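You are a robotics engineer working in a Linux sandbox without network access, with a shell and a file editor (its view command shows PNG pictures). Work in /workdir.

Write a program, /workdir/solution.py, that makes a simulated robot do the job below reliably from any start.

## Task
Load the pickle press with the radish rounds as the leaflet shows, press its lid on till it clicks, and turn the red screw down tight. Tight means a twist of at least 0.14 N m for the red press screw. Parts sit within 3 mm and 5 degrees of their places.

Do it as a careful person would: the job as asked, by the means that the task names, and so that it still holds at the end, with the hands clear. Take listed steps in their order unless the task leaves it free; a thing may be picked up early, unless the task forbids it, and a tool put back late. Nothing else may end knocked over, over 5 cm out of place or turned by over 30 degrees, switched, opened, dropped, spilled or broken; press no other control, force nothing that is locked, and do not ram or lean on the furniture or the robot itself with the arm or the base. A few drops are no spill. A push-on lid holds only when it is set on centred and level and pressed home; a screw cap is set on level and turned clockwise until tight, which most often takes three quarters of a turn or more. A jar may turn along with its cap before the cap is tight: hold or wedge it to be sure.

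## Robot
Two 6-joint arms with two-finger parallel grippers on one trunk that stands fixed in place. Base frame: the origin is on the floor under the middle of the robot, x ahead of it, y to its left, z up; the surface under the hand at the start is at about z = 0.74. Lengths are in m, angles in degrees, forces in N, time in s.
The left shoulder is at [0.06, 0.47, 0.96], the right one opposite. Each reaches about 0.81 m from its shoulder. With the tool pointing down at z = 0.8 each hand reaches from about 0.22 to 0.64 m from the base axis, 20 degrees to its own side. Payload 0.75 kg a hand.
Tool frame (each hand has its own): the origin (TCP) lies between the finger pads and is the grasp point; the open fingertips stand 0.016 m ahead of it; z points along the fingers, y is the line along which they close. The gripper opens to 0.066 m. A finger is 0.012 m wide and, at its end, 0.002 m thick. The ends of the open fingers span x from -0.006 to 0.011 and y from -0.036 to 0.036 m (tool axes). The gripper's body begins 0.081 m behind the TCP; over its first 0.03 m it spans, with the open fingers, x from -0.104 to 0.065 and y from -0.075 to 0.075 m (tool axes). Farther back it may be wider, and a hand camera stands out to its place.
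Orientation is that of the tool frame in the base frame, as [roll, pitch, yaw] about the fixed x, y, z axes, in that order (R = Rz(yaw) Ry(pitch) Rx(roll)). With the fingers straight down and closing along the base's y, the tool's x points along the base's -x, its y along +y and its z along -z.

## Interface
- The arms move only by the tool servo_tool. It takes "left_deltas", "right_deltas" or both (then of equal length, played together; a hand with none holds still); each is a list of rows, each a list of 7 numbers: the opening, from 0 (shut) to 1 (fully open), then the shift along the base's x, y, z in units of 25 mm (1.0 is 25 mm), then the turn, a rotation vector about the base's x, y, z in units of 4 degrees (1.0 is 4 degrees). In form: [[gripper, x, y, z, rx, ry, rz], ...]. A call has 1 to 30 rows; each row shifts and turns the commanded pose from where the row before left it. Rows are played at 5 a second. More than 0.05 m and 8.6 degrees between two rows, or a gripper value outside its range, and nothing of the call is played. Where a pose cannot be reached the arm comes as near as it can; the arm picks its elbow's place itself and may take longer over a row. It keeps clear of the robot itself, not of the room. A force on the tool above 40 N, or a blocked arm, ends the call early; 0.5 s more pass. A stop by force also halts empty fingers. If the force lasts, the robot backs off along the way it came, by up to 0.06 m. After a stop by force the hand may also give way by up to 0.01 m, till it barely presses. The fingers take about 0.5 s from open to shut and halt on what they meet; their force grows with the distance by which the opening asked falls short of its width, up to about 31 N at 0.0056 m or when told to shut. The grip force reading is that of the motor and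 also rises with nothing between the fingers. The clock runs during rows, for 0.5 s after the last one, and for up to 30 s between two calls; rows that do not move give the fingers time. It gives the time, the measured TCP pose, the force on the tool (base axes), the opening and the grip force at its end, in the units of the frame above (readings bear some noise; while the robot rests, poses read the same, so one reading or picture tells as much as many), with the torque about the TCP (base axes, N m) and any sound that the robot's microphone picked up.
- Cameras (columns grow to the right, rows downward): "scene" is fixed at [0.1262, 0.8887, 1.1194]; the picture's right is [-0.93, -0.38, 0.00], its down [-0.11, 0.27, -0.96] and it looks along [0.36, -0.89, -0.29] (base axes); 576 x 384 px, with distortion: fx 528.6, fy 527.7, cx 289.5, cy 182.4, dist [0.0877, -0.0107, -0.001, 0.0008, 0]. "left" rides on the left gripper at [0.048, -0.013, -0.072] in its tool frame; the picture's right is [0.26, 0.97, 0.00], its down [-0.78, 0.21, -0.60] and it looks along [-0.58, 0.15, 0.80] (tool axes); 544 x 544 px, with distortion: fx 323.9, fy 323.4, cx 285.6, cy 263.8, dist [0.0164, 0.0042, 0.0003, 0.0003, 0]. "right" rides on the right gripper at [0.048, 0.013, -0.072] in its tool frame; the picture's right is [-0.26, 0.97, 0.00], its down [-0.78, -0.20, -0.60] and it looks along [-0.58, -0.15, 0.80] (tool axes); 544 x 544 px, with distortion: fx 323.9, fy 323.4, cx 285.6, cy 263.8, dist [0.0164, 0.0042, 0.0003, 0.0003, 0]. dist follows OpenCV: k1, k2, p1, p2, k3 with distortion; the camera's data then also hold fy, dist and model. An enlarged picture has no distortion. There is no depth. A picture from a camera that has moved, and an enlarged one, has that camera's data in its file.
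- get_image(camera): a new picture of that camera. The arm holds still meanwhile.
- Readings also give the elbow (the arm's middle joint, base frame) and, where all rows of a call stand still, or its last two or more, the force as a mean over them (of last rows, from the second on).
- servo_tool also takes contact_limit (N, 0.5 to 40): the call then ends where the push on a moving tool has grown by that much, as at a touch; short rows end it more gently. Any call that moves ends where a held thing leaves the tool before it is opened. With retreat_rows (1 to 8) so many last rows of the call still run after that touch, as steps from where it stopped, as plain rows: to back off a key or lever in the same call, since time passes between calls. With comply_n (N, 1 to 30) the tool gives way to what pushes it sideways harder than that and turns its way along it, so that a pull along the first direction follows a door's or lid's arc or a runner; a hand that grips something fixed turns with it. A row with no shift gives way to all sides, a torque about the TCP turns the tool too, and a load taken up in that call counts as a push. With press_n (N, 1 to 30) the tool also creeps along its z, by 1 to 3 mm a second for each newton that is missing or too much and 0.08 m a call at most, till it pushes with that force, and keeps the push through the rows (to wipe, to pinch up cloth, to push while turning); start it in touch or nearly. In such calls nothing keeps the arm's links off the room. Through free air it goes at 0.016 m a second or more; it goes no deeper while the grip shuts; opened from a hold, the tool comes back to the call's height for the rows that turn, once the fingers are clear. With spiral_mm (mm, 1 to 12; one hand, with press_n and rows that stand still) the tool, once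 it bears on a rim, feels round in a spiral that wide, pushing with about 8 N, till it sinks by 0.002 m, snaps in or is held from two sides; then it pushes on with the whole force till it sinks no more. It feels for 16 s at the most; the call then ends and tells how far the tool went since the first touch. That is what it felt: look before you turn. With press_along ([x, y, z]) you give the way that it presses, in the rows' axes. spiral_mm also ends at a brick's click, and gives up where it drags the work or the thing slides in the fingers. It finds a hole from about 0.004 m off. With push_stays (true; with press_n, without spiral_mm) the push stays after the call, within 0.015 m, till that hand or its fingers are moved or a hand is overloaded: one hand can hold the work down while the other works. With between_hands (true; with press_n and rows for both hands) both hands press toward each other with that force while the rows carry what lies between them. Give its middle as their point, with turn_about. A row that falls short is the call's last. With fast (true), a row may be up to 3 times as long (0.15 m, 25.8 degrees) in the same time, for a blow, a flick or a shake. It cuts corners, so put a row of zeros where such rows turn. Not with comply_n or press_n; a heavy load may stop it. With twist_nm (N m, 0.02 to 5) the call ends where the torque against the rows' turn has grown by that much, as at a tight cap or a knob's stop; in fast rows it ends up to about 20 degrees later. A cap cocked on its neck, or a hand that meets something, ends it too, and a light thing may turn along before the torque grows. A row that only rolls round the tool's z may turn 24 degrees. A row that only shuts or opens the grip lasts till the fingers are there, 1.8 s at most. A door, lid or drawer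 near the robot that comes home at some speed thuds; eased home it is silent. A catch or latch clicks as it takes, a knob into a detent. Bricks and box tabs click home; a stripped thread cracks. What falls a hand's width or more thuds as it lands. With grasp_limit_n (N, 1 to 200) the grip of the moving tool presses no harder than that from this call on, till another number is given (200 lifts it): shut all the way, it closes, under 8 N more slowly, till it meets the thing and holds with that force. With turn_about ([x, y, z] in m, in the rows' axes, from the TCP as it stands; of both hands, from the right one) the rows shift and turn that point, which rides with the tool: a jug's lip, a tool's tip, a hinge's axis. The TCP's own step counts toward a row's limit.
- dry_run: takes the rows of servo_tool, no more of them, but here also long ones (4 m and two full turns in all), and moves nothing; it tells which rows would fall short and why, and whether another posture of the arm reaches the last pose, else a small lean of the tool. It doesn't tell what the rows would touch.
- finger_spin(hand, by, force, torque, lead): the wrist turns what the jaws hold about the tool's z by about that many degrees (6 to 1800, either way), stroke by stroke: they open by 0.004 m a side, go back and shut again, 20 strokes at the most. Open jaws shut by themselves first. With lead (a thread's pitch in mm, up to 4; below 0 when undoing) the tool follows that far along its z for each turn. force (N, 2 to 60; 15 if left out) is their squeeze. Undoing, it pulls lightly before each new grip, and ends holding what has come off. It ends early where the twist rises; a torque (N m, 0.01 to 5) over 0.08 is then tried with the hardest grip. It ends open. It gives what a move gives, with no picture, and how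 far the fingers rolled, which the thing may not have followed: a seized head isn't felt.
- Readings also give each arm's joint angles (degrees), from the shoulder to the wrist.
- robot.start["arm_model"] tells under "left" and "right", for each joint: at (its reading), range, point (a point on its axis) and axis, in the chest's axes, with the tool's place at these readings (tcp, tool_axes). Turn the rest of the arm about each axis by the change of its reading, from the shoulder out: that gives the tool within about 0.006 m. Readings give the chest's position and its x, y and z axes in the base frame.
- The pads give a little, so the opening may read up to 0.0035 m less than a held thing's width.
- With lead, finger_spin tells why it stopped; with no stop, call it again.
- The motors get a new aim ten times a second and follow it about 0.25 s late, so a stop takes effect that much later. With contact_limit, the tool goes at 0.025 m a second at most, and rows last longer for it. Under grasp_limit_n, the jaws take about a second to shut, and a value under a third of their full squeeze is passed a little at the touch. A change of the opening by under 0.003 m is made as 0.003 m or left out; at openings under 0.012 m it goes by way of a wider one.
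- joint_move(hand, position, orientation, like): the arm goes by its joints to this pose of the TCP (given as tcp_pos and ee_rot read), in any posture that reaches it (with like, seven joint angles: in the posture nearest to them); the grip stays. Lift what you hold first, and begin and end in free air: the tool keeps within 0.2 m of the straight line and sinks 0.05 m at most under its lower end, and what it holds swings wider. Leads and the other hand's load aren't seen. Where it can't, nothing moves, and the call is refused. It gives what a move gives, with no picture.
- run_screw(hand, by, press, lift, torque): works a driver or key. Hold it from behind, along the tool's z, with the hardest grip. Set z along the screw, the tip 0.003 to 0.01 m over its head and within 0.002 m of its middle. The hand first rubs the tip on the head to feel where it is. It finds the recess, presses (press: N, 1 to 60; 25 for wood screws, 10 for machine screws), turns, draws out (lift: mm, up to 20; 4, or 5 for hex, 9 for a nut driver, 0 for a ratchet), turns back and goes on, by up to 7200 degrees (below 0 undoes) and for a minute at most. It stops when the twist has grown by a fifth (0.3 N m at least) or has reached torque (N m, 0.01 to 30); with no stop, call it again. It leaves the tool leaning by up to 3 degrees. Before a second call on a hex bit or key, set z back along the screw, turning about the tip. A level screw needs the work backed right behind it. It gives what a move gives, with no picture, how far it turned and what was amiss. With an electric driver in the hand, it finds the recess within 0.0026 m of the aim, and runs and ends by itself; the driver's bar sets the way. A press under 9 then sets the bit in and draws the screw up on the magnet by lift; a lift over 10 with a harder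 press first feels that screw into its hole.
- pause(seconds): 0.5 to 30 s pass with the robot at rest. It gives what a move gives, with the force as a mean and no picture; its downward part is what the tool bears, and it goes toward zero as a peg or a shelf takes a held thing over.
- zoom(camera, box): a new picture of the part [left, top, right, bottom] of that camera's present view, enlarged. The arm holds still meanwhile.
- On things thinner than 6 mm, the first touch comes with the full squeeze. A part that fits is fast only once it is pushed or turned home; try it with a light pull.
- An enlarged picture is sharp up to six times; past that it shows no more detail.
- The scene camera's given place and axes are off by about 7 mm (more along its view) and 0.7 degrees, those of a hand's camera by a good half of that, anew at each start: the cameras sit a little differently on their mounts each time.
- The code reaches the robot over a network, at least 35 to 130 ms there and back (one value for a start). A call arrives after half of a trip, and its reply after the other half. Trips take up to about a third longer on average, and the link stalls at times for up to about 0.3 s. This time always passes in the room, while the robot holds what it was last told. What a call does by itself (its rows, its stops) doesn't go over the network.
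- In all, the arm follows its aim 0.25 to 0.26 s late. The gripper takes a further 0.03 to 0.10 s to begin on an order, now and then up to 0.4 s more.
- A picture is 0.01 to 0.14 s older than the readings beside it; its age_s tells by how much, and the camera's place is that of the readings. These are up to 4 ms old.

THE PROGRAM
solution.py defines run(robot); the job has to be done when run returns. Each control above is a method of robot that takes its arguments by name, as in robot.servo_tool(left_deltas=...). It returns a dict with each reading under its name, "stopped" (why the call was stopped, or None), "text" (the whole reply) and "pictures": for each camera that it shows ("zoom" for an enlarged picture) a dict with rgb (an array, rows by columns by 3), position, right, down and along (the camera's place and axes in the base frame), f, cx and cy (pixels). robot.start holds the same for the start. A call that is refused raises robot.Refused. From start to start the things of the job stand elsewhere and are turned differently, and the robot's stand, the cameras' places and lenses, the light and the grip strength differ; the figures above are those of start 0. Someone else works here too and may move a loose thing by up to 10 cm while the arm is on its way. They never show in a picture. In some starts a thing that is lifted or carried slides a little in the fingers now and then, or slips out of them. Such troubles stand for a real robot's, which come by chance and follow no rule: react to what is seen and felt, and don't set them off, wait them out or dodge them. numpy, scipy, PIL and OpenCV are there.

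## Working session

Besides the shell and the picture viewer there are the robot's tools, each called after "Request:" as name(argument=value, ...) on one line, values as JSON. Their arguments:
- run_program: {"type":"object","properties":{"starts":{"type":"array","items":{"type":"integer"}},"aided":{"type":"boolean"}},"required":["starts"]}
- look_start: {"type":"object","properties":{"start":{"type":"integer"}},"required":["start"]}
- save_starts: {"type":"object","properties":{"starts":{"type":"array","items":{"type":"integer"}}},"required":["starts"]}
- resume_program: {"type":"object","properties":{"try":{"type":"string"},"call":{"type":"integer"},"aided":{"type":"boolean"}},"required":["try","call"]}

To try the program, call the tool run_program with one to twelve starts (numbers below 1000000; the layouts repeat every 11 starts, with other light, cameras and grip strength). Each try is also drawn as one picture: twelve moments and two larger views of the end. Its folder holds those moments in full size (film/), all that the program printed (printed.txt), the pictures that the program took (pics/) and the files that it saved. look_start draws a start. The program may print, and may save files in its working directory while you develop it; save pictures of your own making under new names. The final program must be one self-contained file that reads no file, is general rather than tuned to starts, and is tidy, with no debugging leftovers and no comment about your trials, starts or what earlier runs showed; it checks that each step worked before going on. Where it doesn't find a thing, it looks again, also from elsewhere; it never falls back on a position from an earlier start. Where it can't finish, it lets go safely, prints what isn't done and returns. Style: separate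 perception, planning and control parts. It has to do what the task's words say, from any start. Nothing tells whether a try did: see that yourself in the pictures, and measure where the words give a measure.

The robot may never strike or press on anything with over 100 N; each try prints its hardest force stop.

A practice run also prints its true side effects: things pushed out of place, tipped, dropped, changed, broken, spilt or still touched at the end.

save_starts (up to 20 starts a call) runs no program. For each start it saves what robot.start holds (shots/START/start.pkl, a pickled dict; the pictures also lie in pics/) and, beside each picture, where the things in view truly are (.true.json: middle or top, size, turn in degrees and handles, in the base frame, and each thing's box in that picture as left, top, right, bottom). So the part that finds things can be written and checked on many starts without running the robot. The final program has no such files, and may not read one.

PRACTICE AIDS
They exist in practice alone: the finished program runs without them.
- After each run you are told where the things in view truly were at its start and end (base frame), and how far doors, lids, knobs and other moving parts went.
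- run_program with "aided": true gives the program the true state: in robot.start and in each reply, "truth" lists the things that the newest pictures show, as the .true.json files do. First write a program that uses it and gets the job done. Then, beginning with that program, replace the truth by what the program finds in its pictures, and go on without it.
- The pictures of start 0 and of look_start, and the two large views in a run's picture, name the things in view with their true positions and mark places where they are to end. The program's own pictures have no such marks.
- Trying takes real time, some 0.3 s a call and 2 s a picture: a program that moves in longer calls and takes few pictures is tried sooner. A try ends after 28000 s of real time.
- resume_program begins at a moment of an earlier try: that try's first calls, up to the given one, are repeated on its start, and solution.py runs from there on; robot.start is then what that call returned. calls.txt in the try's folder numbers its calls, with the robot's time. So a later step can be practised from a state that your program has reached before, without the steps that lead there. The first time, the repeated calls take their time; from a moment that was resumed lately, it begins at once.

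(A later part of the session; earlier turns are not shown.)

Request:
run_program(starts=[0,11], aided=true)

```text
start 0: the program ran to its end; ended at 119 s after 92 calls; force stops 0; side effects: none; picture: runs/004_start0/film.png
truly, at the start (base frame, m): pickle press tub middle [0.442, 0.082, 0.773], turned -90.0 degrees; drain rack middle [0.31, 0.095, 0.753], turned -88.0 degrees; pressure plate middle [0.314, 0.222, 0.751], turned -88.0 degrees; radish round middle [0.35, -0.068, 0.755], turned -105.0 degrees; radish round middle [0.576, 0.023, 0.751], turned 79.0 degrees; radish round middle [0.408, -0.05, 0.759], turned -90.0 degrees; radish round middle [0.58, -0.048, 0.751], turned 79.0 degrees; pickle press lid middle [0.455, 0.261, 0.757], turned -86.0 degrees; red press screw middle [0.598, 0.239, 0.761], turned 84.0 degrees; steel tea infuser middle [0.283, -0.13, 0.762], turned -90.0 degrees; tea ball middle [0.353, -0.13, 0.751], turned -90.0 degrees; radish dish middle [0.395, -0.025, 0.744], turned -90.0 degrees; blue guest cup middle [0.423, -0.13, 0.773], turned -90.0 degrees; wooden saucer middle [0.523, -0.13, 0.746], turned -90.0 degrees; screw holder middle [0.565, 0.17, 0.755], turned -90.0 degrees; pink napkin middle [0.367, -0.33, 0.746], its own corners [[0.253, -0.239, 0.744], [0.266, -0.483, 0.753], [0.369, -0.256, 0.745], [0.502, -0.224, 0.744]], 66% lying open
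truly, at the end (base frame, m): pickle press tub middle [0.442, 0.082, 0.773], turned -90.0 degrees; drain rack middle [0.31, 0.095, 0.753], turned -88.0 degrees; pressure plate middle [0.314, 0.222, 0.751], turned -88.0 degrees; radish round middle [0.35, -0.068, 0.755], turned -105.0 degrees; radish round middle [0.576, 0.023, 0.751], turned 79.0 degrees; radish round middle [0.408, -0.05, 0.759], turned -90.0 degrees; radish round middle [0.58, -0.048, 0.751], turned 79.0 degrees; pickle press lid middle [0.455, 0.261, 0.757], turned -86.0 degrees; red press screw middle [0.598, 0.239, 0.761], turned 84.0 degrees; steel tea infuser middle [0.283, -0.13, 0.762], turned -90.0 degrees; tea ball middle [0.353, -0.13, 0.751], turned -90.0 degrees; blue guest cup middle [0.423, -0.13, 0.773], turned -90.0 degrees; radish dish middle [0.395, -0.025, 0.744], turned -90.0 degrees; wooden saucer middle [0.523, -0.13, 0.746], turned -90.0 degrees; pink napkin middle [0.367, -0.33, 0.746], its own corners [[0.253, -0.239, 0.744], [0.266, -0.483, 0.753], [0.369, -0.256, 0.745], [0.502, -0.224, 0.744]], 66% lying open; blue cup lid middle [0.62, -0.16, 0.755], turned -90.0 degrees
66 0.0 q [43.8, 28.4, 0.0, 74.5, 4.9, 59.9, 102.2] 
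68 left cmd [0.44 0.08 0.95] err mm [ 1.8  2.3 -3.1] rot [0.2 0.7 0.4] F [-12.2, 12.6, -3.3] T [-0.05, 0.01, 0.06] w 0.066 0.0 q [45.3, 42.5, 0.0, 46.5, 0.4, 91.6, 15.6] 
70 left cmd [0.36 0.17 1.05] err mm [ 4.  -4.2 -4.1] rot [ 0.4  0.1 -0.9] F [8.0, -8.2, 2.9] T [-0.11, -0.03, -0.12] w 0.066 0.1 q [45.1, 14.2, 0.0, 74.0, -0.2, 92.2, 44.1] 
72 left cmd [0.25 0.42 1.05] err mm [ 5.8 -2.3  5.6] rot [-0.7 -0.2 -0.1] F [5.8, -2.7, 2.9] T [0.02, -0.09, 0.11] w 0.066 0.0 q [14.3, -30.0, 0.0, 118.9, 0.7, 90.8, -5.8] 
73 right cmd [ 0.33 -0.05  1.05] err mm [-0.9  0.9  3.8] rot [0.2 0.4 0.1] F [-9.0, -14.4, -6.8] T [0.12, 0.03, 0.12] w 0.066 0.1 q [57.2, 31.6, 0.0, 45.1, 0.5, 103.4, 37.2] 
75 right cmd [0.38 0.   1.05] err mm [-31.  -24.4   6.4] rot [  1.    0.4 -17.3] F [-2.1, -2.6, 1.3] T [0.13, -0.01, -0.06] w 0.066 0.0 q [56.8, 48.2, 0.0, 13.9, 0.9, 117.2, 24.4] {'right hand out of reach, approached as far as the arm can': 'row 3 (row 3: the arm is stretched; short by 0.013 m and 5.0 degrees)'}
77 right cmd [0.33 0.   0.95] err mm [-28.1 -28.1  -6.5] rot [ -1.    1.1 -17.9] F [5.7, 9.3, 0.3] T [-0.06, 0.13, -0.09] w 0.066 0.0 q [61.0, 32.4, 0.0, 64.9, 0.7, 84.1, 18.8] 
79 right cmd [0.36 0.03 0.95] err mm [-30.4 -29.5   1.1] rot [ -1.2   2.1 -17.5] F [-8.7, -14.9, -4.1] T [0.06, -0.08, -0.13] w 0.066 0.1 q [59.6, 43.3, 0.0, 44.2, 1.5, 94.5, -42.8] 
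81 right cmd [0.36 0.03 0.95] err mm [-29.9 -28.2  -7.7] rot [ -0.2   6.9 -16.2] F [6.4, 12.9, 0.6] T [-0.13, 0.04, -0.11] w 0.066 0.0 q [60.0, 28.1, 0.0, 73.9, 0.6, 61.6, -103.1] 
83 right cmd [0.42 0.08 0.95] err mm [-33.  -31.2  -2.9] rot [  1.6   9.5 -14.6] F [-7.9, -10.5, -0.6] T [-0.14, 0.05, -0.07] w 0.066 0.1 q [57.5, 33.4, 0.0, 68.2, 1.2, 46.8, -150.9] 
85 right cmd [0.42 0.08 0.95] err mm [-31.2 -27.5  -1.2] rot [  3.   10.1 -13. ] F [4.4, 7.1, 2.3] T [-0.2, 0.01, 0.11] w 0.066 0.2 q [56.9, 33.6, 0.0, 67.9, 4.1, 45.9, -79.1] 
87 right cmd [0.33 0.   0.92] err mm [-30.1 -28.5  -4.4] rot [ -0.4   0.7 -16.6] F [7.3, 13.3, 0.6] T [0.0, -0.05, 0.11] w 0.066 0.1 q [61.3, 32.7, 0.0, 69.9, 0.5, 78.2, 17.8] 
89 right cmd [0.33 0.   0.92] err mm [-27.8 -29.6  -4.5] rot [ -0.6   0.2 -17.1] F [4.9, 7.9, -1.2] T [0.13, 0.03, 0.08] w 0.066 0.0 q [61.2, 32.6, 0.0, 70.0, 0.0, 78.1, 68.2] 
91 right cmd [ 0.33 -0.05  1.05] err mm [-30.1 -25.9  -8.1] rot [ -1.    0.4 -17.4] F [-0.5, -0.4, -6.1] T [0.07, -0.03, -0.1] w 0.066 0.0 q [58.7, 21.7, 0.0, 63.5, 0.0, 95.9, 56.1]

start 11: the program ran to its end; ended at 118 s after 92 calls; force stops 0; side effects: none; picture: runs/004_start11/film.png
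truly, at the start (base frame, m): pickle press tub middle [0.442, 0.082, 0.773], turned -90.0 degrees; drain rack middle [0.31, 0.095, 0.753], turned -88.0 degrees; pressure plate middle [0.314, 0.222, 0.751], turned -88.0 degrees; radish round middle [0.35, -0.068, 0.755], turned -105.0 degrees; radish round middle [0.576, 0.023, 0.751], turned 79.0 degrees; radish round middle [0.408, -0.05, 0.759], turned -90.0 degrees; radish round middle [0.58, -0.048, 0.751], turned 79.0 degrees; pickle press lid middle [0.455, 0.261, 0.757], turned -86.0 degrees; red press screw middle [0.598, 0.239, 0.761], turned 84.0 degrees; steel tea infuser middle [0.283, -0.13, 0.762], turned -90.0 degrees; radish dish middle [0.395, -0.025, 0.744], turned -90.0 degrees; tea ball middle [0.353, -0.13, 0.751], turned -90.0 degrees; blue guest cup middle [0.423, -0.13, 0.773], turned -90.0 degrees; wooden saucer middle [0.523, -0.13, 0.746], turned -90.0 degrees; pink napkin middle [0.367, -0.33, 0.746], its own corners [[0.253, -0.239, 0.744], [0.266, -0.483, 0.753], [0.369, -0.256, 0.745], [0.502, -0.224, 0.744]], 66% lying open; screw holder middle [0.565, 0.17, 0.755], turned -90.0 degrees
truly, at the end (base frame, m): pickle press tub middle [0.442, 0.082, 0.773], turned -90.0 degrees; drain rack middle [0.31, 0.095, 0.753], turned -88.0 degrees; pressure plate middle [0.314, 0.222, 0.751], turned -88.0 degrees; radish round middle [0.35, -0.068, 0.755], turned -105.0 degrees; radish round middle [0.576, 0.023, 0.751], turned 79.0 degrees; radish round middle [0.408, -0.05, 0.759], turned -90.0 degrees; radish round middle [0.58, -0.048, 0.751], turned 79.0 degrees; pickle press lid middle [0.455, 0.261, 0.757], turned -86.0 degrees; red press screw middle [0.598, 0.239, 0.761],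 turned 84.0 degrees; steel tea infuser middle [0.283, -0.13, 0.762], turned -90.0 degrees; tea ball middle [0.353, -0.13, 0.751], turned -90.0 degrees; blue guest cup middle [0.423, -0.13, 0.773], turned -90.0 degrees; radish dish middle [0.395, -0.025, 0.744], turned -90.0 degrees; wooden saucer middle [0.523, -0.13, 0.746], turned -90.0 degrees; pink napkin middle [0.367, -0.33, 0.746], its own corners [[0.253, -0.239, 0.744], [0.266, -0.483, 0.753], [0.369, -0.256, 0.745], [0.502, -0.224, 0.744]], 66% lying open; blue cup lid middle [0.62, -0.16, 0.755], turned -90.0 degrees
.7, 28.8, 0.0, 74.1, 4.8, 60.2, 101.6] 
68 left cmd [0.44 0.08 0.95] err mm [ 0.9  3.6 -5. ] rot [-0.1  0.5  0.5] F [-12.5, 13.4, -3.9] T [-0.14, -0.03, 0.12] w 0.0659 0.0 q [45.2, 41.5, 0.0, 48.5, 0.4, 90.3, 15.7] 
70 left cmd [0.36 0.17 1.05] err mm [ 4.3 -2.8 -4.9] rot [ 0.6  0.4 -0.8] F [9.3, -8.9, 3.2] T [-0.09, 0.0, -0.1] w 0.0659 0.0 q [44.9, 14.4, 0.0, 73.9, -0.2, 92.5, 44.1] 
72 left cmd [0.25 0.42 1.05] err mm [ 2.2 -1.5  6.4] rot [-0.7 -0.1 -0.1] F [4.8, -3.2, 3.7] T [0.07, -0.1, 0.12] w 0.0659 0.1 q [14.4, -30.6, 0.0, 119.2, 0.7, 91.3, -5.8] 
73 right cmd [ 0.33 -0.05  1.05] err mm [2.7 1.2 2.3] rot [0.1 0.4 0.1] F [-9.5, -14.9, -6.8] T [0.12, 0.01, 0.08] w 0.0659 0.0 q [56.9, 32.3, 0.0, 44.3, 0.4, 103.6, 36.9] 
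75 right cmd [0.38 0.   1.05] err mm [-29.8 -24.2   7.6] rot [  1.4  -0.  -17.2] F [-0.8, -0.1, 1.9] T [0.03, -0.11, -0.17] w 0.0659 0.0 q [56.7, 47.8, 0.0, 14.3, 0.6, 116.6, 24.2] {'right hand out of reach, approached as far as the arm can': 'row 3 (row 3: the arm is stretched; short by 0.013 m and 5.0 degrees)'}
77 right cmd [0.33 0.   0.95] err mm [-26.2 -27.8  -7. ] rot [ -0.7   1.2 -17.8] F [3.0, 6.0, -1.4] T [0.07, 0.01, -0.1] w 0.0659 0.0 q [60.8, 32.5, 0.0, 64.9, 0.9, 83.8, 18.5] 
79 right cmd [0.36 0.03 0.95] err mm [-32.3 -28.9  -0.5] rot [ -0.9   2.  -17.5] F [-9.3, -15.3, -4.0] T [0.08, -0.01, -0.08] w 0.0659 0.0 q [59.8, 42.8, 0.0, 45.4, 1.5, 93.3, -42.6] 
81 right cmd [0.36 0.03 0.95] err mm [-31.3 -27.2  -8.1] rot [ -0.1   7.1 -16. ] F [5.2, 9.9, -0.3] T [-0.16, 0.03, -0.07] w 0.0659 0.1 q [60.1, 28.1, 0.0, 73.9, 0.7, 61.5, -103.2] 
83 right cmd [0.42 0.08 0.95] err mm [-32.2 -29.6  -1.4] rot [  1.7   9.5 -14.9] F [-8.7, -11.6, -1.4] T [0.01, -0.02, -0.07] w 0.0659 0.1 q [57.5, 33.7, 0.0, 67.3, 1.1, 47.3, -150.5] 
85 right cmd [0.42 0.08 0.95] err mm [-30.9 -26.7  -0.7] rot [  3.1  10.3 -13. ] F [-1.3, -0.6, -0.4] T [0.06, -0.12, 0.08] w 0.0659 0.0 q [56.8, 33.9, 0.0, 67.4, 4.3, 46.3, -79.0] 
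87 right cmd [0.33 0.   0.92] err mm [-29.8 -26.6  -3.3] rot [ -0.2   0.8 -16.7] F [5.1, 11.3, 0.8] T [-0.03, -0.08, 0.1] w 0.0659 0.1 q [61.3, 32.9, 0.0, 69.2, 0.7, 78.5, 17.8] 
89 right cmd [0.33 0.   0.92] err mm [-26.8 -29.3  -4.6] rot [ -0.8  -0.3 -17.1] F [6.1, 9.5, -1.2] T [0.1, 0.0, 0.08] w 0.0659 0.0 q [61.3, 32.8, 0.0, 69.6, -0.5, 78.2, 68.4] 
91 right cmd [ 0.33 -0.05  1.05] err mm [-28.6 -26.8  -7.3] rot [ -1.1   0.2 -17.6] F [1.4, 1.4, -2.6] T [0.13, 0.06, -0.07] w 0.0659 0.2 q [58.5, 21.7, 0.0, 63.5, -0.2, 95.9, 56.0]
```

```bash
cd /workdir; ls runs; cat runs/004*/printed.txt | cut -c1-230
```

```text
002_start0
003_start7
004_start0
004_start11
1 right cmd [ 0.25 -0.4   1.05] err mm [1.8 3.1 9.5] rot [ 1.2  0.3 -0.1] F [5.4, 4.5, 3.2] T [-0.01, -0.09, -0.09] w 0.066 0.0 q [19.7, -29.3, 0.0, 117.7, 1.2, 91.6, -0.2] 
2 left cmd [0.38 0.2  0.95] err mm [-2.8  3.6 -0.6] rot [ 0.1  0.2 -0.1] F [-7.0, 6.2, -2.2] T [0.03, 0.13, -0.08] w 0.066 0.0 q [40.0, 13.6, 0.0, 93.6, 0.1, 73.1, 39.8] 
3 left cmd [0.38 0.2  0.95] err mm [-2.6  3.4 -0.5] rot [ 0.1  0.2 -0.1] F [-6.6, 6.8, -1.1] T [0.02, 0.04, -0.15] w 0.066 0.1 q [40.0, 13.6, 0.0, 93.6, 0.1, 73.1, 39.8] 
4 left cmd [0.38 0.2  0.95] err mm [-2.5  3.2 -0.3] rot [ 0.1  0.1 -0.1] F [-6.5, 6.6, -0.9] T [0.0, 0.13, -0.08] w 0.066 0.1 q [40.0, 13.6, 0.0, 93.5, 0.1, 73.1, 39.8] 
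5 left cmd [0.38 0.2  0.95] err mm [-2.4  3.1 -0.4] rot [ 0.   0.1 -0.1] F [-5.0, 6.2, -0.8] T [0.0, 0.02, -0.07] w 0.066 0.0 q [40.0, 13.6, 0.0, 93.5, 0.1, 73.1, 39.8] 
6 left cmd [0.381 0.2   0.95 ] err mm [-2.1  2.4 -0.2] rot [ 0.   0.1 -0.1] F [-7.4, 6.9, -2.3] T [-0.08, -0.02, -0.05] w 0.066 0.1 q [40.0, 13.8, 0.0, 93.1, 0.1, 73.1, 39.8] 
7 left cmd [0.382 0.2   0.95 ] err mm [-2.7  2.  -0.2] rot [ 0.   0.1 -0.1] F [-7.8, 8.0, -2.3] T [-0.09, -0.03, -0.04] w 0.066 0.1 q [40.0, 13.9, 0.0, 93.0, 0.1, 73.2, 39.8] 
8 left cmd [0.383 0.2   0.95 ] err mm [-3.1  1.5 -1.4] rot [ 0.1  0.1 -0.1] F [-7.1, 5.8, -1.1] T [-0.04, 0.04, 0.01] w 0.066 0.1 q [40.0, 14.2, 0.0, 92.8, 0.1, 73.2, 39.8] 
9 left cmd [0.384 0.2   0.95 ] err mm [-2.9  0.6 -1.5] rot [ 0.   0.1 -0.1] F [-8.2, 5.6, -1.2] T [-0.1, -0.01, 0.05] w 0.066 0.1 q [40.0, 14.4, 0.0, 92.5, 0.1, 73.2, 39.8] 
10 left cmd [0.383 0.2   0.95 ] err mm [-2.1  0.7 -1.3] rot [ 0.1  0.2 -0.1] F [-8.5, 5.1, -1.5] T [-0.09, -0.01, 0.01] w 0.066 0.0 q [40.0, 14.4, 0.0, 92.5, 0.1, 73.3, 39.8] 
11 left cmd [0.382 0.2   0.95 ] err mm [-1.   0.7 -1.2] rot [ 0.1  0.1 -0.1] F [0.7, -0.3, 0.0] T [0.03, 0.06, -0.07] w 0.066 0.1 q [40.0, 14.4, 0.0, 92.4, 0.1, 73.3, 39.8] 
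12 left cmd [0.381 0.2   0.95 ] err mm [ 0.   0.6 -1.2] rot [ 0.1  0.1 -0.1] F [0.7, -0.3, -0.7] T [-0.01, 0.09, -0.07] w 0.066 0.1 q [40.0, 14.4, 0.0, 92.4, 0.0, 73.3, 39.8] 
13 left cmd [0.38 0.2  0.95] err mm [ 1.1  0.4 -1.2] rot [ 0.   0.1 -0.1] F [5.9, -4.1, 0.9] T [0.04, 0.13, -0.09] w 0.066 0.0 q [40.0, 14.4, 0.0, 92.5, 0.0, 73.2, 39.8] 
14 left cmd [0.379 0.2   0.95 ] err mm [ 1.4  0.7 -2.7] rot [ 0.1  0.1 -0.1] F [5.8, -2.7, -0.4] T [-0.08, -0.02, -0.08] w 0.066 0.2 q [40.0, 14.4, 0.0, 92.8, 0.0, 72.9, 39.9] 
15 left cmd [0.378 0.2   0.95 ] err mm [ 1.4 -0.1 -3.1] rot [ 0.1  0.1 -0.1] F [7.3, -6.0, 1.2] T [0.01, 0.1, -0.09] w 0.066 0.1 q [40.2, 14.4, 0.0, 92.8, 0.0, 72.9, 40.0] 
16 left cmd [0.378 0.201 0.95 ] err mm [ 1.2 -1.  -3.1] rot [ 0.1  0.1 -0.1] F [7.8, -5.2, 0.3] T [-0.02, 0.02, -0.09] w 0.066 0.1 q [40.2, 14.4, 0.0, 92.9, 0.0, 72.9, 40.0] 
17 left cmd [0.378 0.202 0.95 ] err mm [ 1.1 -1.9 -3.2] rot [ 0.1  0.2 -0.1] F [7.3, -6.7, 0.9] T [-0.04, 0.01, 0.04] w 0.066 0.1 q [40.2, 14.4, 0.0, 92.9, 0.0, 72.9, 40.0] 
18 left cmd [0.378 0.203 0.95 ] err mm [ 0.3 -2.2 -3.9] rot [ 0.2  0.3 -0.1] F [7.6, -7.8, 0.0] T [0.01, 0.07, 0.06] w 0.066 0.1 q [40.2, 14.4, 0.0, 93.1, 0.0, 72.9, 40.0] 
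19 left cmd [0.378 0.204 0.95 ] err mm [ 0.  -1.6 -4.1] rot [ 0.3  0.4 -0. ] F [8.3, -8.6, 1.5] T [0.03, 0.08, 0.16] w 0.066 0.1 q [40.1, 14.2, 0.0, 93.4, 0.0, 72.9, 40.0] 
20 left cmd [0.378 0.203 0.95 ] err mm [ 0.2 -0.7 -4.1] rot [ 0.2  0.3 -0. ] F [6.8, -4.9, 0.4] T [-0.01, 0.06, 0.06] w 0.066 0.1 q [40.1, 14.2, 0.0, 93.4, 0.0, 72.8, 40.0] 
21 left cmd [0.378 0.202 0.95 ] err mm [ 0.2  0.3 -4.1] rot [ 0.2  0.3 -0. ] F [2.9, -2.8, -0.9] T [-0.01, 0.04, 0.01] w 0.066 0.0 q [40.1, 14.1, 0.0, 93.4, 0.0, 72.8, 40.0] 
22 left cmd [0.378 0.201 0.95 ] err mm [ 0.2  1.3 -4. ] rot [ 0.2  0.3 -0. ] F [0.9, -1.1, -1.1] T [-0.06, -0.02, -0.03] w 0.066 0.0 q [40.1, 14.1, 0.0, 93.4, 0.0, 72.8, 40.0] 
23 left cmd [0.378 0.2   0.95 ] err mm [ 0.   2.2 -4. ] rot [ 0.2  0.3 -0. ] F [0.6, 1.1, -1.9] T [-0.08, -0.05, -0.06] w 0.066 0.0 q [40.1, 14.1, 0.0, 93.4, 0.0, 72.8, 40.0] 
24 left cmd [0.378 0.199 0.95 ] err mm [-0.5  2.8 -3.7] rot [ 0.2  0.2 -0.1] F [-0.8, 2.4, -1.8] T [-0.01, 0.02, -0.09] w 0.066 0.1 q [40.2, 14.1, 0.0, 93.4, 0.0, 72.8, 40.0] 
25 left cmd [0.378 0.198 0.95 ] err mm [-0.8  2.8 -3.7] rot [ 0.2  0.2 -0.1] F [-2.0, 3.3, -2.0] T [-0.02, 0.03, -0.1] w 0.066 0.1 q [40.3, 14.1, 0.0, 93.4, 0.0, 72.8, 40.1] 
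26 left cmd [0.378 0.198 0.951] err mm [-1.   2.9 -4.6] rot [ 0.3  0.3 -0.1] F [-2.3, 2.2, -2.3] T [-0.11, -0.05, -0.06] w 0.066 0.1 q [40.3, 14.1, 0.0, 93.4, 0.0, 72.9, 40.1] 
27 left cmd [0.378 0.198 0.952] err mm [-1.8  3.7 -5.3] rot [ 0.5  0.5 -0.1] F [-1.9, 1.4, -3.9] T [-0.09, -0.05, -0.08] w 0.066 0.1 q [40.3, 14.1, 0.0, 93.3, 0.0, 73.3, 40.1] 
28 left cmd [0.378 0.198 0.953] err mm [-2.2  3.2 -6.1] rot [ 0.5  0.5 -0.1] F [-1.7, 2.0, -3.9] T [-0.07, -0.08, -0.11] w 0.066 0.1 q [40.4, 14.1, 0.0, 93.3, 0.0, 73.3, 40.2] 
29 left cmd [0.378 0.198 0.954] err mm [-2.7  3.6 -6.6] rot [ 0.6  0.7 -0.1] F [-2.0, 2.1, -3.5] T [-0.07, -0.02, -0.13] w 0.066 0.1 q [40.4, 14.1, 0.0, 93.3, 0.0, 73.6, 40.2] 
30 left cmd [0.378 0.198 0.953] err mm [-2.6  3.4 -5.3] rot [ 0.5  0.6 -0.1] F [0.9, -0.1, -3.0] T [0.0, 0.06, -0.1] w 0.066 0.1 q [40.4, 14.1, 0.0, 93.2, 0.0, 73.6, 40.2] 
31 left cmd [0.378 0.198 0.952] err mm [-2.1  3.  -4.3] rot [ 0.4  0.5 -0.1] F [0.6, 0.3, -1.9] T [0.02, 0.06, -0.11] w 0.066 0.0 q [40.4, 14.1, 0.0, 93.2, 0.0, 73.4, 40.3] 
32 left cmd [0.378 0.198 0.951] err mm [-1.8  2.7 -3.1] rot [ 0.4  0.4 -0.1] F [-0.3, 0.1, -1.9] T [0.05, 0.08, -0.1] w 0.066 0.0 q [40.4, 14.1, 0.0, 93.2, 0.0, 73.3, 40.3] 
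33 left cmd [0.378 0.198 0.95 ] err mm [-1.6  2.4 -2. ] rot [ 0.3  0.3 -0.1] F [-2.6, 3.6, -2.4] T [0.04, 0.06, -0.05] w 0.066 0.1 q [40.4, 14.1, 0.0, 93.2, 0.0, 73.2, 40.3] 
34 left cmd [0.378 0.198 0.949] err mm [-0.6  1.4 -1. ] rot [ 0.1 -0.  -0.1] F [-0.3, 1.4, -0.3] T [0.03, 0.08, -0.09] w 0.066 0.1 q [40.4, 14.1, 0.0, 93.1, 0.0, 72.9, 40.3] 
35 left cmd [0.378 0.198 0.948] err mm [-0.3  1.1  0. ] rot [-0.  -0.1 -0.1] F [-1.8, 3.4, 0.1] T [0.02, 0.08, -0.06] w 0.066 0.1 q [40.4, 14.1, 0.0, 93.1, 0.0, 72.8, 40.3] 
36 left cmd [0.36 0.17 1.05] err mm [ 2.5 -0.2 -4.9] rot [ 0.5  0.4 -0.1] F [-4.4, 5.1, -5.3] T [-0.12, -0.03, -0.1] w 0.066 0.0 q [44.8, 13.6, 0.0, 75.0, 0.0, 92.1, 44.6] 
38 left cmd [0.42 0.17 1.05] err mm [ 1.3  0.4 -1.8] rot [0.1 0.  0.3] F [-15.3, 11.2, -8.2] T [-0.02, -0.12, 0.05] w 0.066 0.0 q [34.9, 38.9, 0.0, 35.7, 13.2, 121.4, 40.5] 
40 left cmd [0.4  0.17 1.  ] err mm [ 3.7  0.3 -0.6] rot [-0.6  0.3  0.9] F [4.7, -5.0, 3.7] T [0.05, 0.06, 0.08] w 0.066 0.1 q [40.5, 40.9, 0.0, 42.8, 1.4, 121.1, 1.7] 
42 left cmd [0.33 0.22 0.95] err mm [ 2.1  1.1 -0.1] rot [-0.1  0.8  0. ] F [7.5, -6.1, 0.4] T [0.01, 0.1, 0.0] w 0.066 0.0 q [42.1, 5.7, 0.0, 104.4, 0.7, 70.6, 1.8] 
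44 left cmd [0.33 0.22 0.95] err mm [ 1.   2.2 -1.1] rot [ 0.7  0.  -0.3] F [4.2, -2.7, 0.0] T [0.12, 0.08, -0.12] w 0.066 0.0 q [42.7, 5.5, 0.0, 104.9, -0.5, 70.2, 62.5] 
46 left cmd [0.4  0.26 0.95] err mm [-2.7  1.2 -0.5] rot [ 0.2  2.1 -0. ] F [-8.2, 4.0, -2.1] T [0.03, -0.04, 0.06] w 0.066 0.2 q [31.3, 11.4, 0.0, 96.6, 1.0, 73.8, -69.1] 
48 left cmd [0.42 0.22 0.95] err mm [-0.8  3.7 -1.6] rot [1.2 2.3 0.7] F [-8.9, 6.1, -1.2] T [-0.08, -0.05, 0.14] w 0.066 0.0 q [34.3, 19.1, 0.0, 85.6, 0.3, 77.9, -125.2] 
50 left cmd [0.45 0.18 0.95] err mm [-1.8  2.4 -2.5] rot [2.  1.9 0.5] F [-11.0, 7.4, -2.6] T [0.0, -0.1, 0.13] w 0.066 0.0 q [36.7, 28.6, 0.0, 70.5, -0.5, 83.4, -167.8] 
52 left cmd [0.45 0.18 0.95] err mm [-0.8 -1.2 -7.4] rot [ 2.   2.3 -0.1] F [7.9, -6.7, -0.3] T [0.09, 0.09, 0.06] w 0.066 0.1 q [36.1, 12.0, 0.0, 101.6, 2.6, 39.5, -170.6] 
54 left cmd [0.45 0.18 0.95] err mm [ 0.1 -0.4 -6.2] rot [ 1.   2.4 -0.9] F [8.8, -5.4, -1.3] T [0.07, 0.12, -0.1] w 0.066 0.1 q [35.3, 11.8, 0.0, 101.9, 5.2, 39.1, -98.7] 
56 left cmd [0.3  0.25 0.92] err mm [1.1 1.1 1.2] rot [-0.2  0.5 -0.7] F [7.0, -5.3, -0.6] T [0.13, 0.04, -0.12] w 0.066 0.0 q [42.2, -8.4, 0.0, 128.6, 0.1, 45.0, 1.5] 
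58 left cmd [0.36 0.17 1.05] err mm [ 2.   2.3 -2.6] rot [ 0.3 -0.  -0.4] F [-7.7, 8.2, -4.7] T [-0.01, -0.09, -0.09] w 0.066 0.1 q [44.7, 12.9, 0.0, 75.6, -0.2, 91.8, 44.2] 
60 left cmd [0.36 0.12 0.9 ] err mm [4.1 2.  3.2] rot [-0.3 -0.6 -0.4] F [1.1, -0.2, 2.6] T [0.07, 0.02, -0.15] w 0.066 0.2 q [49.0, 24.6, 0.0, 85.9, -0.2, 68.9, 48.6] 
62 left cmd [0.36 0.12 0.9 ] err mm [3.9 2.1 2.9] rot [-0.3 -0.6 -0.4] F [0.8, -0.7, 3.0] T [0.12, 0.06, -0.1] w 0.066 0.1 q [49.0, 24.6, 0.0, 85.9, -0.2, 68.9, 48.6] 
64 left cmd [0.44 0.14 0.93] err mm [-1.7  0.8 -3.7] rot [ 1.5  0.2 -0.5] F [-4.8, 5.1, -1.3] T [0.01, 0.09, -0.12] w 0.066 0.0 q [41.4, 32.2, 0.0, 68.6, -1.0, 80.3, 101.1] 
66 left cmd [0.44 0.08 0.95] err mm [  4.5   1.1 -11.9] rot [2.3 0.6 0.4] F [9.5, -8.4, -0.2] T [0.15, 0.02, -0.07] w 0.066 0.0 q [43.8, 28.4, 0.0, 74.5, 4.9, 59.9, 102.2] 
68 left cmd [0.44 0.08 0.95] err mm [ 1.8  2.3 -3.1] rot [0.2 0.7 0.4] F [-12.2, 12.6, -3.3] T [-0.05, 0.01, 0.06] w 0.066 0.0 q [45.3, 42.5, 0.0, 46.5, 0.4, 91.6, 15.6] 
70 left cmd [0.36 0.17 1.05] err mm [ 4.  -4.2 -4.1] rot [ 0.4  0.1 -0.9] F [8.0, -8.2, 2.9] T [-0.11, -0.03, -0.12] w 0.066 0.1 q [45.1, 14.2, 0.0, 74.0, -0.2, 92.2, 44.1] 
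72 left cmd [0.25 0.42 1.05] err mm [ 5.8 -2.3  5.6] rot [-0.7 -0.2 -0.1] F [5.8, -2.7, 2.9] T [0.02, -0.09, 0.11] w 0.066 0.0 q [14.3, -30.0, 0.0, 118.9, 0.7, 90.8, -5.8] 
73 right cmd [ 0.33 -0.05  1.05] err mm [-0.9  0.9  3.8] rot [0.2 0.4 0.1] F [-9.0, -14.4, -6.8] T [0.12, 0.03, 0.12] w 0.066 0.1 q [57.2, 31.6, 0.0, 45.1, 0.5, 103.4, 37.2] 
75 right cmd [0.38 0.   1.05] err mm [-31.  -24.4   6.4] rot [  1.    0.4 -17.3] F [-2.1, -2.6, 1.3] T [0.13, -0.01, -0.06] w 0.066 0.0 q [56.8, 48.2, 0.0, 13.9, 0.9, 117.2, 24.4] {'right hand out of reach, approached as far as th
77 right cmd [0.33 0.   0.95] err mm [-28.1 -28.1  -6.5] rot [ -1.    1.1 -17.9] F [5.7, 9.3, 0.3] T [-0.06, 0.13, -0.09] w 0.066 0.0 q [61.0, 32.4, 0.0, 64.9, 0.7, 84.1, 18.8] 
79 right cmd [0.36 0.03 0.95] err mm [-30.4 -29.5   1.1] rot [ -1.2   2.1 -17.5] F [-8.7, -14.9, -4.1] T [0.06, -0.08, -0.13] w 0.066 0.1 q [59.6, 43.3, 0.0, 44.2, 1.5, 94.5, -42.8] 
81 right cmd [0.36 0.03 0.95] err mm [-29.9 -28.2  -7.7] rot [ -0.2   6.9 -16.2] F [6.4, 12.9, 0.6] T [-0.13, 0.04, -0.11] w 0.066 0.0 q [60.0, 28.1, 0.0, 73.9, 0.6, 61.6, -103.1] 
83 right cmd [0.42 0.08 0.95] err mm [-33.  -31.2  -2.9] rot [  1.6   9.5 -14.6] F [-7.9, -10.5, -0.6] T [-0.14, 0.05, -0.07] w 0.066 0.1 q [57.5, 33.4, 0.0, 68.2, 1.2, 46.8, -150.9] 
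85 right cmd [0.42 0.08 0.95] err mm [-31.2 -27.5  -1.2] rot [  3.   10.1 -13. ] F [4.4, 7.1, 2.3] T [-0.2, 0.01, 0.11] w 0.066 0.2 q [56.9, 33.6, 0.0, 67.9, 4.1, 45.9, -79.1] 
87 right cmd [0.33 0.   0.92] err mm [-30.1 -28.5  -4.4] rot [ -0.4   0.7 -16.6] F [7.3, 13.3, 0.6] T [0.0, -0.05, 0.11] w 0.066 0.1 q [61.3, 32.7, 0.0, 69.9, 0.5, 78.2, 17.8] 
89 right cmd [0.33 0.   0.92] err mm [-27.8 -29.6  -4.5] rot [ -0.6   0.2 -17.1] F [4.9, 7.9, -1.2] T [0.13, 0.03, 0.08] w 0.066 0.0 q [61.2, 32.6, 0.0, 70.0, 0.0, 78.1, 68.2] 
91 right cmd [ 0.33 -0.05  1.05] err mm [-30.1 -25.9  -8.1] rot [ -1.    0.4 -17.4] F [-0.5, -0.4, -6.1] T [0.07, -0.03, -0.1] w 0.066 0.0 q [58.7, 21.7, 0.0, 63.5, 0.0, 95.9, 56.1] 
1 right cmd [ 0.25 -0.4   1.05] err mm [ 1.2  4.  10.5] rot [ 1.  -0.1 -0.1] F [4.2, 3.1, 4.2] T [-0.05, -0.13, -0.08] w 0.0659 0.1 q [20.2, -29.5, 0.0, 117.6, 0.9, 91.6, 0.3] 
2 left cmd [0.38 0.2  0.95] err mm [-1.5  2.8 -0.9] rot [ 0.5  0.3 -0.2] F [-6.7, 6.1, -2.4] T [0.02, 0.0, -0.12] w 0.0659 0.0 q [40.1, 14.1, 0.0, 92.9, -0.2, 73.6, 39.9] 
3 left cmd [0.38 0.2  0.95] err mm [-1.3  2.6 -0.8] rot [ 0.5  0.3 -0.2] F [-6.0, 5.9, -0.2] T [0.01, -0.01, -0.11] w 0.0659 0.1 q [40.1, 14.1, 0.0, 92.9, -0.2, 73.6, 39.9] 
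4 left cmd [0.38 0.2  0.95] err mm [-1.2  2.4 -0.6] rot [ 0.5  0.3 -0.2] F [-6.8, 7.1, -2.0] T [0.04, -0.05, -0.11] w 0.0659 0.0 q [40.1, 14.1, 0.0, 92.8, -0.2, 73.6, 39.9] 
5 left cmd [0.38 0.2  0.95] err mm [-1.3  2.3 -0.5] rot [ 0.5  0.3 -0.2] F [-6.7, 6.3, -0.4] T [0.02, -0.04, -0.12] w 0.0659 0.2 q [40.1, 14.1, 0.0, 92.8, -0.2, 73.6, 39.9] 
6 left cmd [0.381 0.2   0.95 ] err mm [-2.   2.1 -0.5] rot [ 0.4  0.2 -0.2] F [-8.0, 6.8, -1.6] T [-0.03, -0.1, -0.05] w 0.0659 0.0 q [40.1, 14.2, 0.0, 92.7, -0.2, 73.6, 39.9] 
7 left cmd [0.382 0.2   0.95 ] err mm [-2.5  1.9 -1.7] rot [ 0.5  0.3 -0.2] F [-6.2, 5.9, -1.4] T [0.02, 0.0, -0.03] w 0.0659 0.1 q [40.1, 14.4, 0.0, 92.6, -0.2, 73.6, 39.9] 
8 left cmd [0.383 0.2   0.95 ] err mm [-3.2  1.3 -1.7] rot [ 0.5  0.3 -0.2] F [-7.1, 6.5, -2.4] T [0.04, 0.0, 0.0] w 0.0659 0.0 q [40.1, 14.5, 0.0, 92.4, -0.2, 73.6, 39.9] 
9 left cmd [0.384 0.2   0.95 ] err mm [-4.   1.3 -1.6] rot [ 0.5  0.3 -0.2] F [-6.5, 4.7, -1.1] T [0.04, -0.02, 0.03] w 0.0659 0.0 q [40.1, 14.5, 0.0, 92.4, -0.2, 73.6, 39.9] 
10 left cmd [0.383 0.2   0.95 ] err mm [-2.9  1.2 -1.5] rot [ 0.4  0.3 -0.2] F [-3.6, 2.0, 0.7] T [0.08, 0.05, 0.01] w 0.0659 0.0 q [40.1, 14.5, 0.0, 92.4, -0.2, 73.6, 39.9] 
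11 left cmd [0.382 0.2   0.95 ] err mm [-1.7  1.1 -1.5] rot [ 0.4  0.2 -0.2] F [-1.1, -0.2, -0.4] T [0.02, 0.06, -0.05] w 0.0659 0.1 q [40.1, 14.5, 0.0, 92.4, -0.2, 73.6, 39.9] 
12 left cmd [0.381 0.2   0.95 ] err mm [ 0.   0.7 -1.5] rot [ 0.3  0.1 -0.2] F [1.8, -1.7, 1.2] T [0.04, 0.04, -0.06] w 0.0659 0.1 q [40.1, 14.5, 0.0, 92.4, -0.2, 73.3, 39.9] 
13 left cmd [0.38 0.2  0.95] err mm [ 1.1  0.7 -1.6] rot [ 0.3 -0.  -0.2] F [3.9, -2.5, 1.8] T [0.09, 0.05, -0.07] w 0.0659 0.1 q [40.1, 14.5, 0.0, 92.4, -0.1, 73.3, 39.9] 
14 left cmd [0.379 0.2   0.95 ] err mm [ 1.6  1.1 -3. ] rot [ 0.3  0.1 -0.2] F [5.4, -2.8, 1.4] T [0.07, 0.08, -0.1] w 0.0659 0.1 q [40.1, 14.5, 0.0, 92.7, -0.1, 73.1, 39.9] 
15 left cmd [0.378 0.2   0.95 ] err mm [ 2.   1.5 -3.7] rot [ 0.4  0.2 -0.2] F [6.4, -5.4, 1.0] T [0.05, -0.01, -0.14] w 0.0659 0.0 q [40.1, 14.5, 0.0, 92.8, -0.1, 73.1, 39.9] 
16 left cmd [0.378 0.201 0.95 ] err mm [ 1.   1.  -4.7] rot [ 0.5  0.3 -0.2] F [7.4, -6.2, 0.5] T [0.09, 0.02, -0.09] w 0.0659 0.1 q [40.1, 14.5, 0.0, 93.1, -0.1, 73.0, 39.9] 
17 left cmd [0.378 0.202 0.95 ] err mm [ 0.8  0.1 -4.8] rot [ 0.5  0.4 -0.2] F [6.9, -6.1, 0.5] T [0.05, 0.05, -0.09] w 0.0659 0.1 q [40.1, 14.5, 0.0, 93.1, -0.1, 73.0, 39.9] 
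18 left cmd [0.378 0.203 0.95 ] err mm [ 0.6 -0.6 -5.5] rot [ 0.5  0.4 -0.2] F [7.3, -6.1, -0.2] T [0.01, 0.01, 0.01] w 0.0659 0.1 q [40.1, 14.5, 0.0, 93.3, -0.1, 72.9, 39.9] 
19 left cmd [0.378 0.204 0.95 ] err mm [-0.3 -0.7 -6.6] rot [ 0.7  0.5 -0.2] F [6.7, -6.4, -0.2] T [0.04, -0.01, 0.04] w 0.0659 0.0 q [40.1, 14.4, 0.0, 93.6, -0.1, 72.9, 39.9] 
20 left cmd [0.378 0.203 0.95 ] err mm [-0.4  0.4 -6.6] rot [ 0.7  0.5 -0.2] F [4.3, -5.0, -0.5] T [-0.01, -0.02, -0.01] w 0.0659 0.0 q [40.1, 14.4, 0.0, 93.6, -0.1, 72.9, 39.9] 
21 left cmd [0.378 0.202 0.95 ] err mm [-0.4  1.4 -6.5] rot [ 0.7  0.5 -0.2] F [1.8, -0.4, -2.6] T [-0.06, -0.12, -0.08] w 0.0659 0.1 q [40.1, 14.4, 0.0, 93.6, -0.1, 72.9, 39.9] 
22 left cmd [0.378 0.201 0.95 ] err mm [-0.6  2.5 -6.3] rot [ 0.7  0.6 -0.2] F [-2.0, 2.2, -3.4] T [-0.04, -0.06, -0.14] w 0.0659 0.0 q [40.1, 14.4, 0.0, 93.5, -0.1, 73.0, 39.9] 
23 left cmd [0.378 0.2   0.95 ] err mm [-0.5  3.4 -6.1] rot [ 0.7  0.6 -0.1] F [-0.9, 2.4, -2.3] T [0.07, 0.0, -0.08] w 0.0659 0.0 q [40.1, 14.4, 0.0, 93.5, -0.1, 73.0, 40.0] 
24 left cmd [0.378 0.199 0.95 ] err mm [-0.9  3.7 -5.9] rot [ 0.7  0.5 -0.1] F [-2.2, 3.2, -2.8] T [0.01, -0.03, -0.12] w 0.0659 0.1 q [40.2, 14.4, 0.0, 93.5, -0.1, 73.0, 40.1] 
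25 left cmd [0.378 0.198 0.95 ] err mm [-1.2  4.1 -5.3] rot [ 0.7  0.5 -0.1] F [-4.6, 5.3, -3.3] T [-0.04, -0.05, -0.16] w 0.0659 0.0 q [40.3, 14.4, 0.0, 93.4, -0.1, 73.1, 40.2] 
26 left cmd [0.378 0.198 0.951] err mm [-0.6  3.4 -4.6] rot [ 0.6  0.5 -0.1] F [-3.3, 3.8, -1.7] T [-0.05, -0.04, -0.12] w 0.0659 0.0 q [40.3, 14.4, 0.0, 93.0, -0.1, 73.4, 40.2] 
27 left cmd [0.378 0.198 0.952] err mm [-0.8  3.5 -5.4] rot [ 0.7  0.5 -0.1] F [-4.4, 5.4, -3.1] T [-0.04, -0.1, -0.1] w 0.0659 0.1 q [40.3, 14.4, 0.0, 92.9, -0.1, 73.6, 40.2] 
28 left cmd [0.378 0.198 0.953] err mm [-1.4  3.7 -6.1] rot [ 0.8  0.7 -0.1] F [-3.3, 4.0, -3.9] T [-0.06, -0.08, -0.15] w 0.0659 0.0 q [40.3, 14.4, 0.0, 92.9, -0.1, 73.8, 40.2] 
29 left cmd [0.378 0.198 0.954] err mm [-1.8  3.9 -6.8] rot [ 0.9  0.8 -0.1] F [-4.1, 4.0, -3.4] T [-0.06, -0.09, -0.09] w 0.0659 0.0 q [40.3, 14.4, 0.0, 92.8, -0.1, 73.9, 40.2] 
30 left cmd [0.378 0.198 0.953] err mm [-1.9  3.2 -5.6] rot [ 0.8  0.7 -0.1] F [-2.0, 2.7, -2.2] T [0.04, 0.02, -0.09] w 0.0659 0.1 q [40.4, 14.4, 0.0, 92.8, -0.1, 73.9, 40.3] 
31 left cmd [0.378 0.198 0.952] err mm [-0.2  2.1 -4.5] rot [ 0.4  0.3 -0.1] F [2.8, -0.4, -0.1] T [0.01, 0.1, -0.04] w 0.0659 0.0 q [40.4, 14.4, 0.0, 92.8, -0.1, 73.4, 40.3] 
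32 left cmd [0.378 0.198 0.951] err mm [ 0.3  1.7 -3.5] rot [ 0.3  0.1 -0.1] F [3.0, -1.2, 0.7] T [0.03, 0.06, -0.06] w 0.0659 0.0 q [40.4, 14.4, 0.0, 92.8, -0.1, 73.2, 40.3] 
33 left cmd [0.378 0.198 0.95 ] err mm [ 0.6  1.2 -2.4] rot [ 0.2 -0.  -0.1] F [1.8, 0.0, 0.1] T [0.04, 0.12, -0.07] w 0.0659 0.0 q [40.4, 14.4, 0.0, 92.8, -0.1, 73.0, 40.3] 
34 left cmd [0.378 0.198 0.949] err mm [ 1.   0.8 -1.5] rot [ 0.1 -0.1 -0.1] F [0.9, 0.7, 1.2] T [0.01, 0.11, -0.06] w 0.0659 0.2 q [40.5, 14.4, 0.0, 92.8, -0.1, 72.9, 40.3] 
35 left cmd [0.378 0.198 0.948] err mm [ 0.9  0.8 -0.6] rot [ 0.2 -0.1 -0.1] F [0.9, 1.2, 1.6] T [0.01, 0.13, -0.08] w 0.0659 0.1 q [40.5, 14.4, 0.0, 92.8, -0.2, 72.9, 40.3] 
36 left cmd [0.36 0.17 1.05] err mm [  0.8   0.3 -12.5] rot [ 1.2  0.8 -0.2] F [-0.5, 1.1, -4.6] T [-0.13, 0.02, -0.14] w 0.0659 0.1 q [45.0, 13.8, 0.0, 76.2, -0.2, 91.4, 44.8] 
38 left cmd [0.42 0.17 1.05] err mm [ 1.7 -0.9 -3.4] rot [0.4 0.  0.1] F [-15.8, 11.6, -7.9] T [-0.06, -0.07, -0.07] w 0.0659 0.0 q [35.1, 39.4, 0.0, 35.0, 13.1, 121.7, 40.5] 
40 left cmd [0.4  0.17 1.  ] err mm [ 1.5 -1.1  0.7] rot [-0.2  0.4  0.6] F [-3.2, 2.3, -0.5] T [-0.07, -0.08, 0.1] w 0.0659 0.1 q [40.9, 41.2, 0.0, 42.0, 1.3, 122.0, 1.9] 
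42 left cmd [0.33 0.22 0.95] err mm [ 1.7 -1.1 -1.3] rot [0.1 0.9 0. ] F [8.0, -5.7, -0.2] T [-0.01, 0.09, -0.06] w 0.0659 0.0 q [42.5, 6.1, 0.0, 104.1, 0.5, 70.6, 2.3] 
44 left cmd [0.33 0.22 0.95] err mm [ 2.3  1.2 -2.9] rot [ 0.4  0.  -0.2] F [6.0, -3.9, 0.5] T [-0.06, -0.01, -0.07] w 0.0659 0.1 q [42.5, 5.7, 0.0, 104.9, -0.3, 69.7, 62.3] 
46 left cmd [0.4  0.26 0.95] err mm [-3.2  0.2 -1.4] rot [-0.2  2.   0.2] F [-8.4, 4.0, -2.5] T [0.02, -0.11, 0.07] w 0.0659 0.0 q [31.4, 11.4, 0.0, 96.9, 1.2, 73.4, -68.9] 
48 left cmd [0.42 0.22 0.95] err mm [-2.1  2.7 -1.8] rot [0.8 2.2 0.6] F [-7.5, 5.2, -1.2] T [0.0, 0.0, 0.11] w 0.0659 0.0 q [34.4, 18.7, 0.0, 86.2, 0.6, 77.3, -125.2] 
50 left cmd [0.45 0.18 0.95] err mm [ 0.6  3.  -3.6] rot [1.5 1.8 0.7] F [-10.3, 7.9, -3.3] T [-0.12, -0.08, 0.13] w 0.0659 0.0 q [36.4, 28.8, 0.0, 70.4, -0.1, 83.1, -168.0] 
52 left cmd [0.45 0.18 0.95] err mm [-0.6 -1.7 -7.7] rot [ 2.3  2.2 -0.1] F [8.3, -6.7, 0.1] T [0.06, 0.11, 0.09] w 0.0659 0.1 q [36.2, 12.2, 0.0, 101.5, 2.3, 39.5, -170.4] 
54 left cmd [0.45 0.18 0.95] err mm [ 0.1 -1.8 -8.4] rot [ 0.8  2.2 -1.1] F [9.0, -5.7, -0.4] T [0.08, 0.07, -0.04] w 0.0659 0.1 q [35.4, 12.0, 0.0, 102.1, 5.4, 38.4, -99.0] 
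56 left cmd [0.3  0.25 0.92] err mm [3.7 0.5 0.5] rot [-0.3  0.4 -0.5] F [5.9, -5.3, -0.6] T [-0.02, -0.1, -0.14] w 0.0659 0.1 q [41.9, -7.8, 0.0, 128.2, 0.2, 44.8, 1.4] 
58 left cmd [0.36 0.17 1.05] err mm [ 2.   3.1 -3.6] rot [ 0.5 -0.1 -0.1] F [-7.5, 8.3, -5.6] T [-0.01, -0.08, -0.14] w 0.0659 0.1 q [44.7, 12.9, 0.0, 75.8, -0.4, 91.6, 44.5] 
60 left cmd [0.36 0.12 0.9 ] err mm [3.9 0.1 1.8] rot [-0.1 -0.7 -0.2] F [2.7, -0.8, 3.9] T [0.07, 0.07, -0.11] w 0.0659 0.0 q [49.2, 24.9, 0.0, 85.6, -0.5, 68.9, 49.1] 
62 left cmd [0.36 0.12 0.9 ] err mm [3.7 0.2 1.5] rot [-0.1 -0.7 -0.2] F [1.8, -0.7, 2.9] T [0.05, -0.04, -0.09] w 0.0659 0.1 q [49.2, 25.0, 0.0, 85.6, -0.5, 68.9, 49.1] 
64 left cmd [0.44 0.14 0.93] err mm [-2.1  0.9 -3.5] rot [ 1.5  0.3 -0.7] F [-10.1, 8.7, -1.3] T [-0.09, -0.02, -0.13] w 0.0659 0.0 q [41.4, 32.3, 0.0, 68.4, -0.9, 80.5, 100.8] 
66 left cmd [0.44 0.08 0.95] err mm [  5.9   1.1 -12.7] rot [ 2.5  0.5 -0.2] F [10.4, -9.2, -0.7] T [0.13, 0.02, -0.13] w 0.0659 0.1 q [43.7, 28.8, 0.0, 74.1, 4.8, 60.2, 101.6] 
68 left cmd [0.44 0.08 0.95] err mm [ 0.9  3.6 -5. ] rot [-0.1  0.5  0.5] F [-12.5, 13.4, -3.9] T [-0.14, -0.03, 0.12] w 0.0659 0.0 q [45.2, 41.5, 0.0, 48.5, 0.4, 90.3, 15.7] 
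70 left cmd [0.36 0.17 1.05] err mm [ 4.3 -2.8 -4.9] rot [ 0.6  0.4 -0.8] F [9.3, -8.9, 3.2] T [-0.09, 0.0, -0.1] w 0.0659 0.0 q [44.9, 14.4, 0.0, 73.9, -0.2, 92.5, 44.1] 
72 left cmd [0.25 0.42 1.05] err mm [ 2.2 -1.5  6.4] rot [-0.7 -0.1 -0.1] F [4.8, -3.2, 3.7] T [0.07, -0.1, 0.12] w 0.0659 0.1 q [14.4, -30.6, 0.0, 119.2, 0.7, 91.3, -5.8] 
73 right cmd [ 0.33 -0.05  1.05] err mm [2.7 1.2 2.3] rot [0.1 0.4 0.1] F [-9.5, -14.9, -6.8] T [0.12, 0.01, 0.08] w 0.0659 0.0 q [56.9, 32.3, 0.0, 44.3, 0.4, 103.6, 36.9] 
75 right cmd [0.38 0.   1.05] err mm [-29.8 -24.2   7.6] rot [  1.4  -0.  -17.2] F [-0.8, -0.1, 1.9] T [0.03, -0.11, -0.17] w 0.0659 0.0 q [56.7, 47.8, 0.0, 14.3, 0.6, 116.6, 24.2] {'right hand out of reach, approached as far as t
77 right cmd [0.33 0.   0.95] err mm [-26.2 -27.8  -7. ] rot [ -0.7   1.2 -17.8] F [3.0, 6.0, -1.4] T [0.07, 0.01, -0.1] w 0.0659 0.0 q [60.8, 32.5, 0.0, 64.9, 0.9, 83.8, 18.5] 
79 right cmd [0.36 0.03 0.95] err mm [-32.3 -28.9  -0.5] rot [ -0.9   2.  -17.5] F [-9.3, -15.3, -4.0] T [0.08, -0.01, -0.08] w 0.0659 0.0 q [59.8, 42.8, 0.0, 45.4, 1.5, 93.3, -42.6] 
81 right cmd [0.36 0.03 0.95] err mm [-31.3 -27.2  -8.1] rot [ -0.1   7.1 -16. ] F [5.2, 9.9, -0.3] T [-0.16, 0.03, -0.07] w 0.0659 0.1 q [60.1, 28.1, 0.0, 73.9, 0.7, 61.5, -103.2] 
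83 right cmd [0.42 0.08 0.95] err mm [-32.2 -29.6  -1.4] rot [  1.7   9.5 -14.9] F [-8.7, -11.6, -1.4] T [0.01, -0.02, -0.07] w 0.0659 0.1 q [57.5, 33.7, 0.0, 67.3, 1.1, 47.3, -150.5] 
85 right cmd [0.42 0.08 0.95] err mm [-30.9 -26.7  -0.7] rot [  3.1  10.3 -13. ] F [-1.3, -0.6, -0.4] T [0.06, -0.12, 0.08] w 0.0659 0.0 q [56.8, 33.9, 0.0, 67.4, 4.3, 46.3, -79.0] 
87 right cmd [0.33 0.   0.92] err mm [-29.8 -26.6  -3.3] rot [ -0.2   0.8 -16.7] F [5.1, 11.3, 0.8] T [-0.03, -0.08, 0.1] w 0.0659 0.1 q [61.3, 32.9, 0.0, 69.2, 0.7, 78.5, 17.8] 
89 right cmd [0.33 0.   0.92] err mm [-26.8 -29.3  -4.6] rot [ -0.8  -0.3 -17.1] F [6.1, 9.5, -1.2] T [0.1, 0.0, 0.08] w 0.0659 0.0 q [61.3, 32.8, 0.0, 69.6, -0.5, 78.2, 68.4] 
91 right cmd [ 0.33 -0.05  1.05] err mm [-28.6 -26.8  -7.3] rot [ -1.1   0.2 -17.6] F [1.4, 1.4, -2.6] T [0.13, 0.06, -0.07] w 0.0659 0.2 q [58.5, 21.7, 0.0, 63.5, -0.2, 95.9, 56.0] 
```

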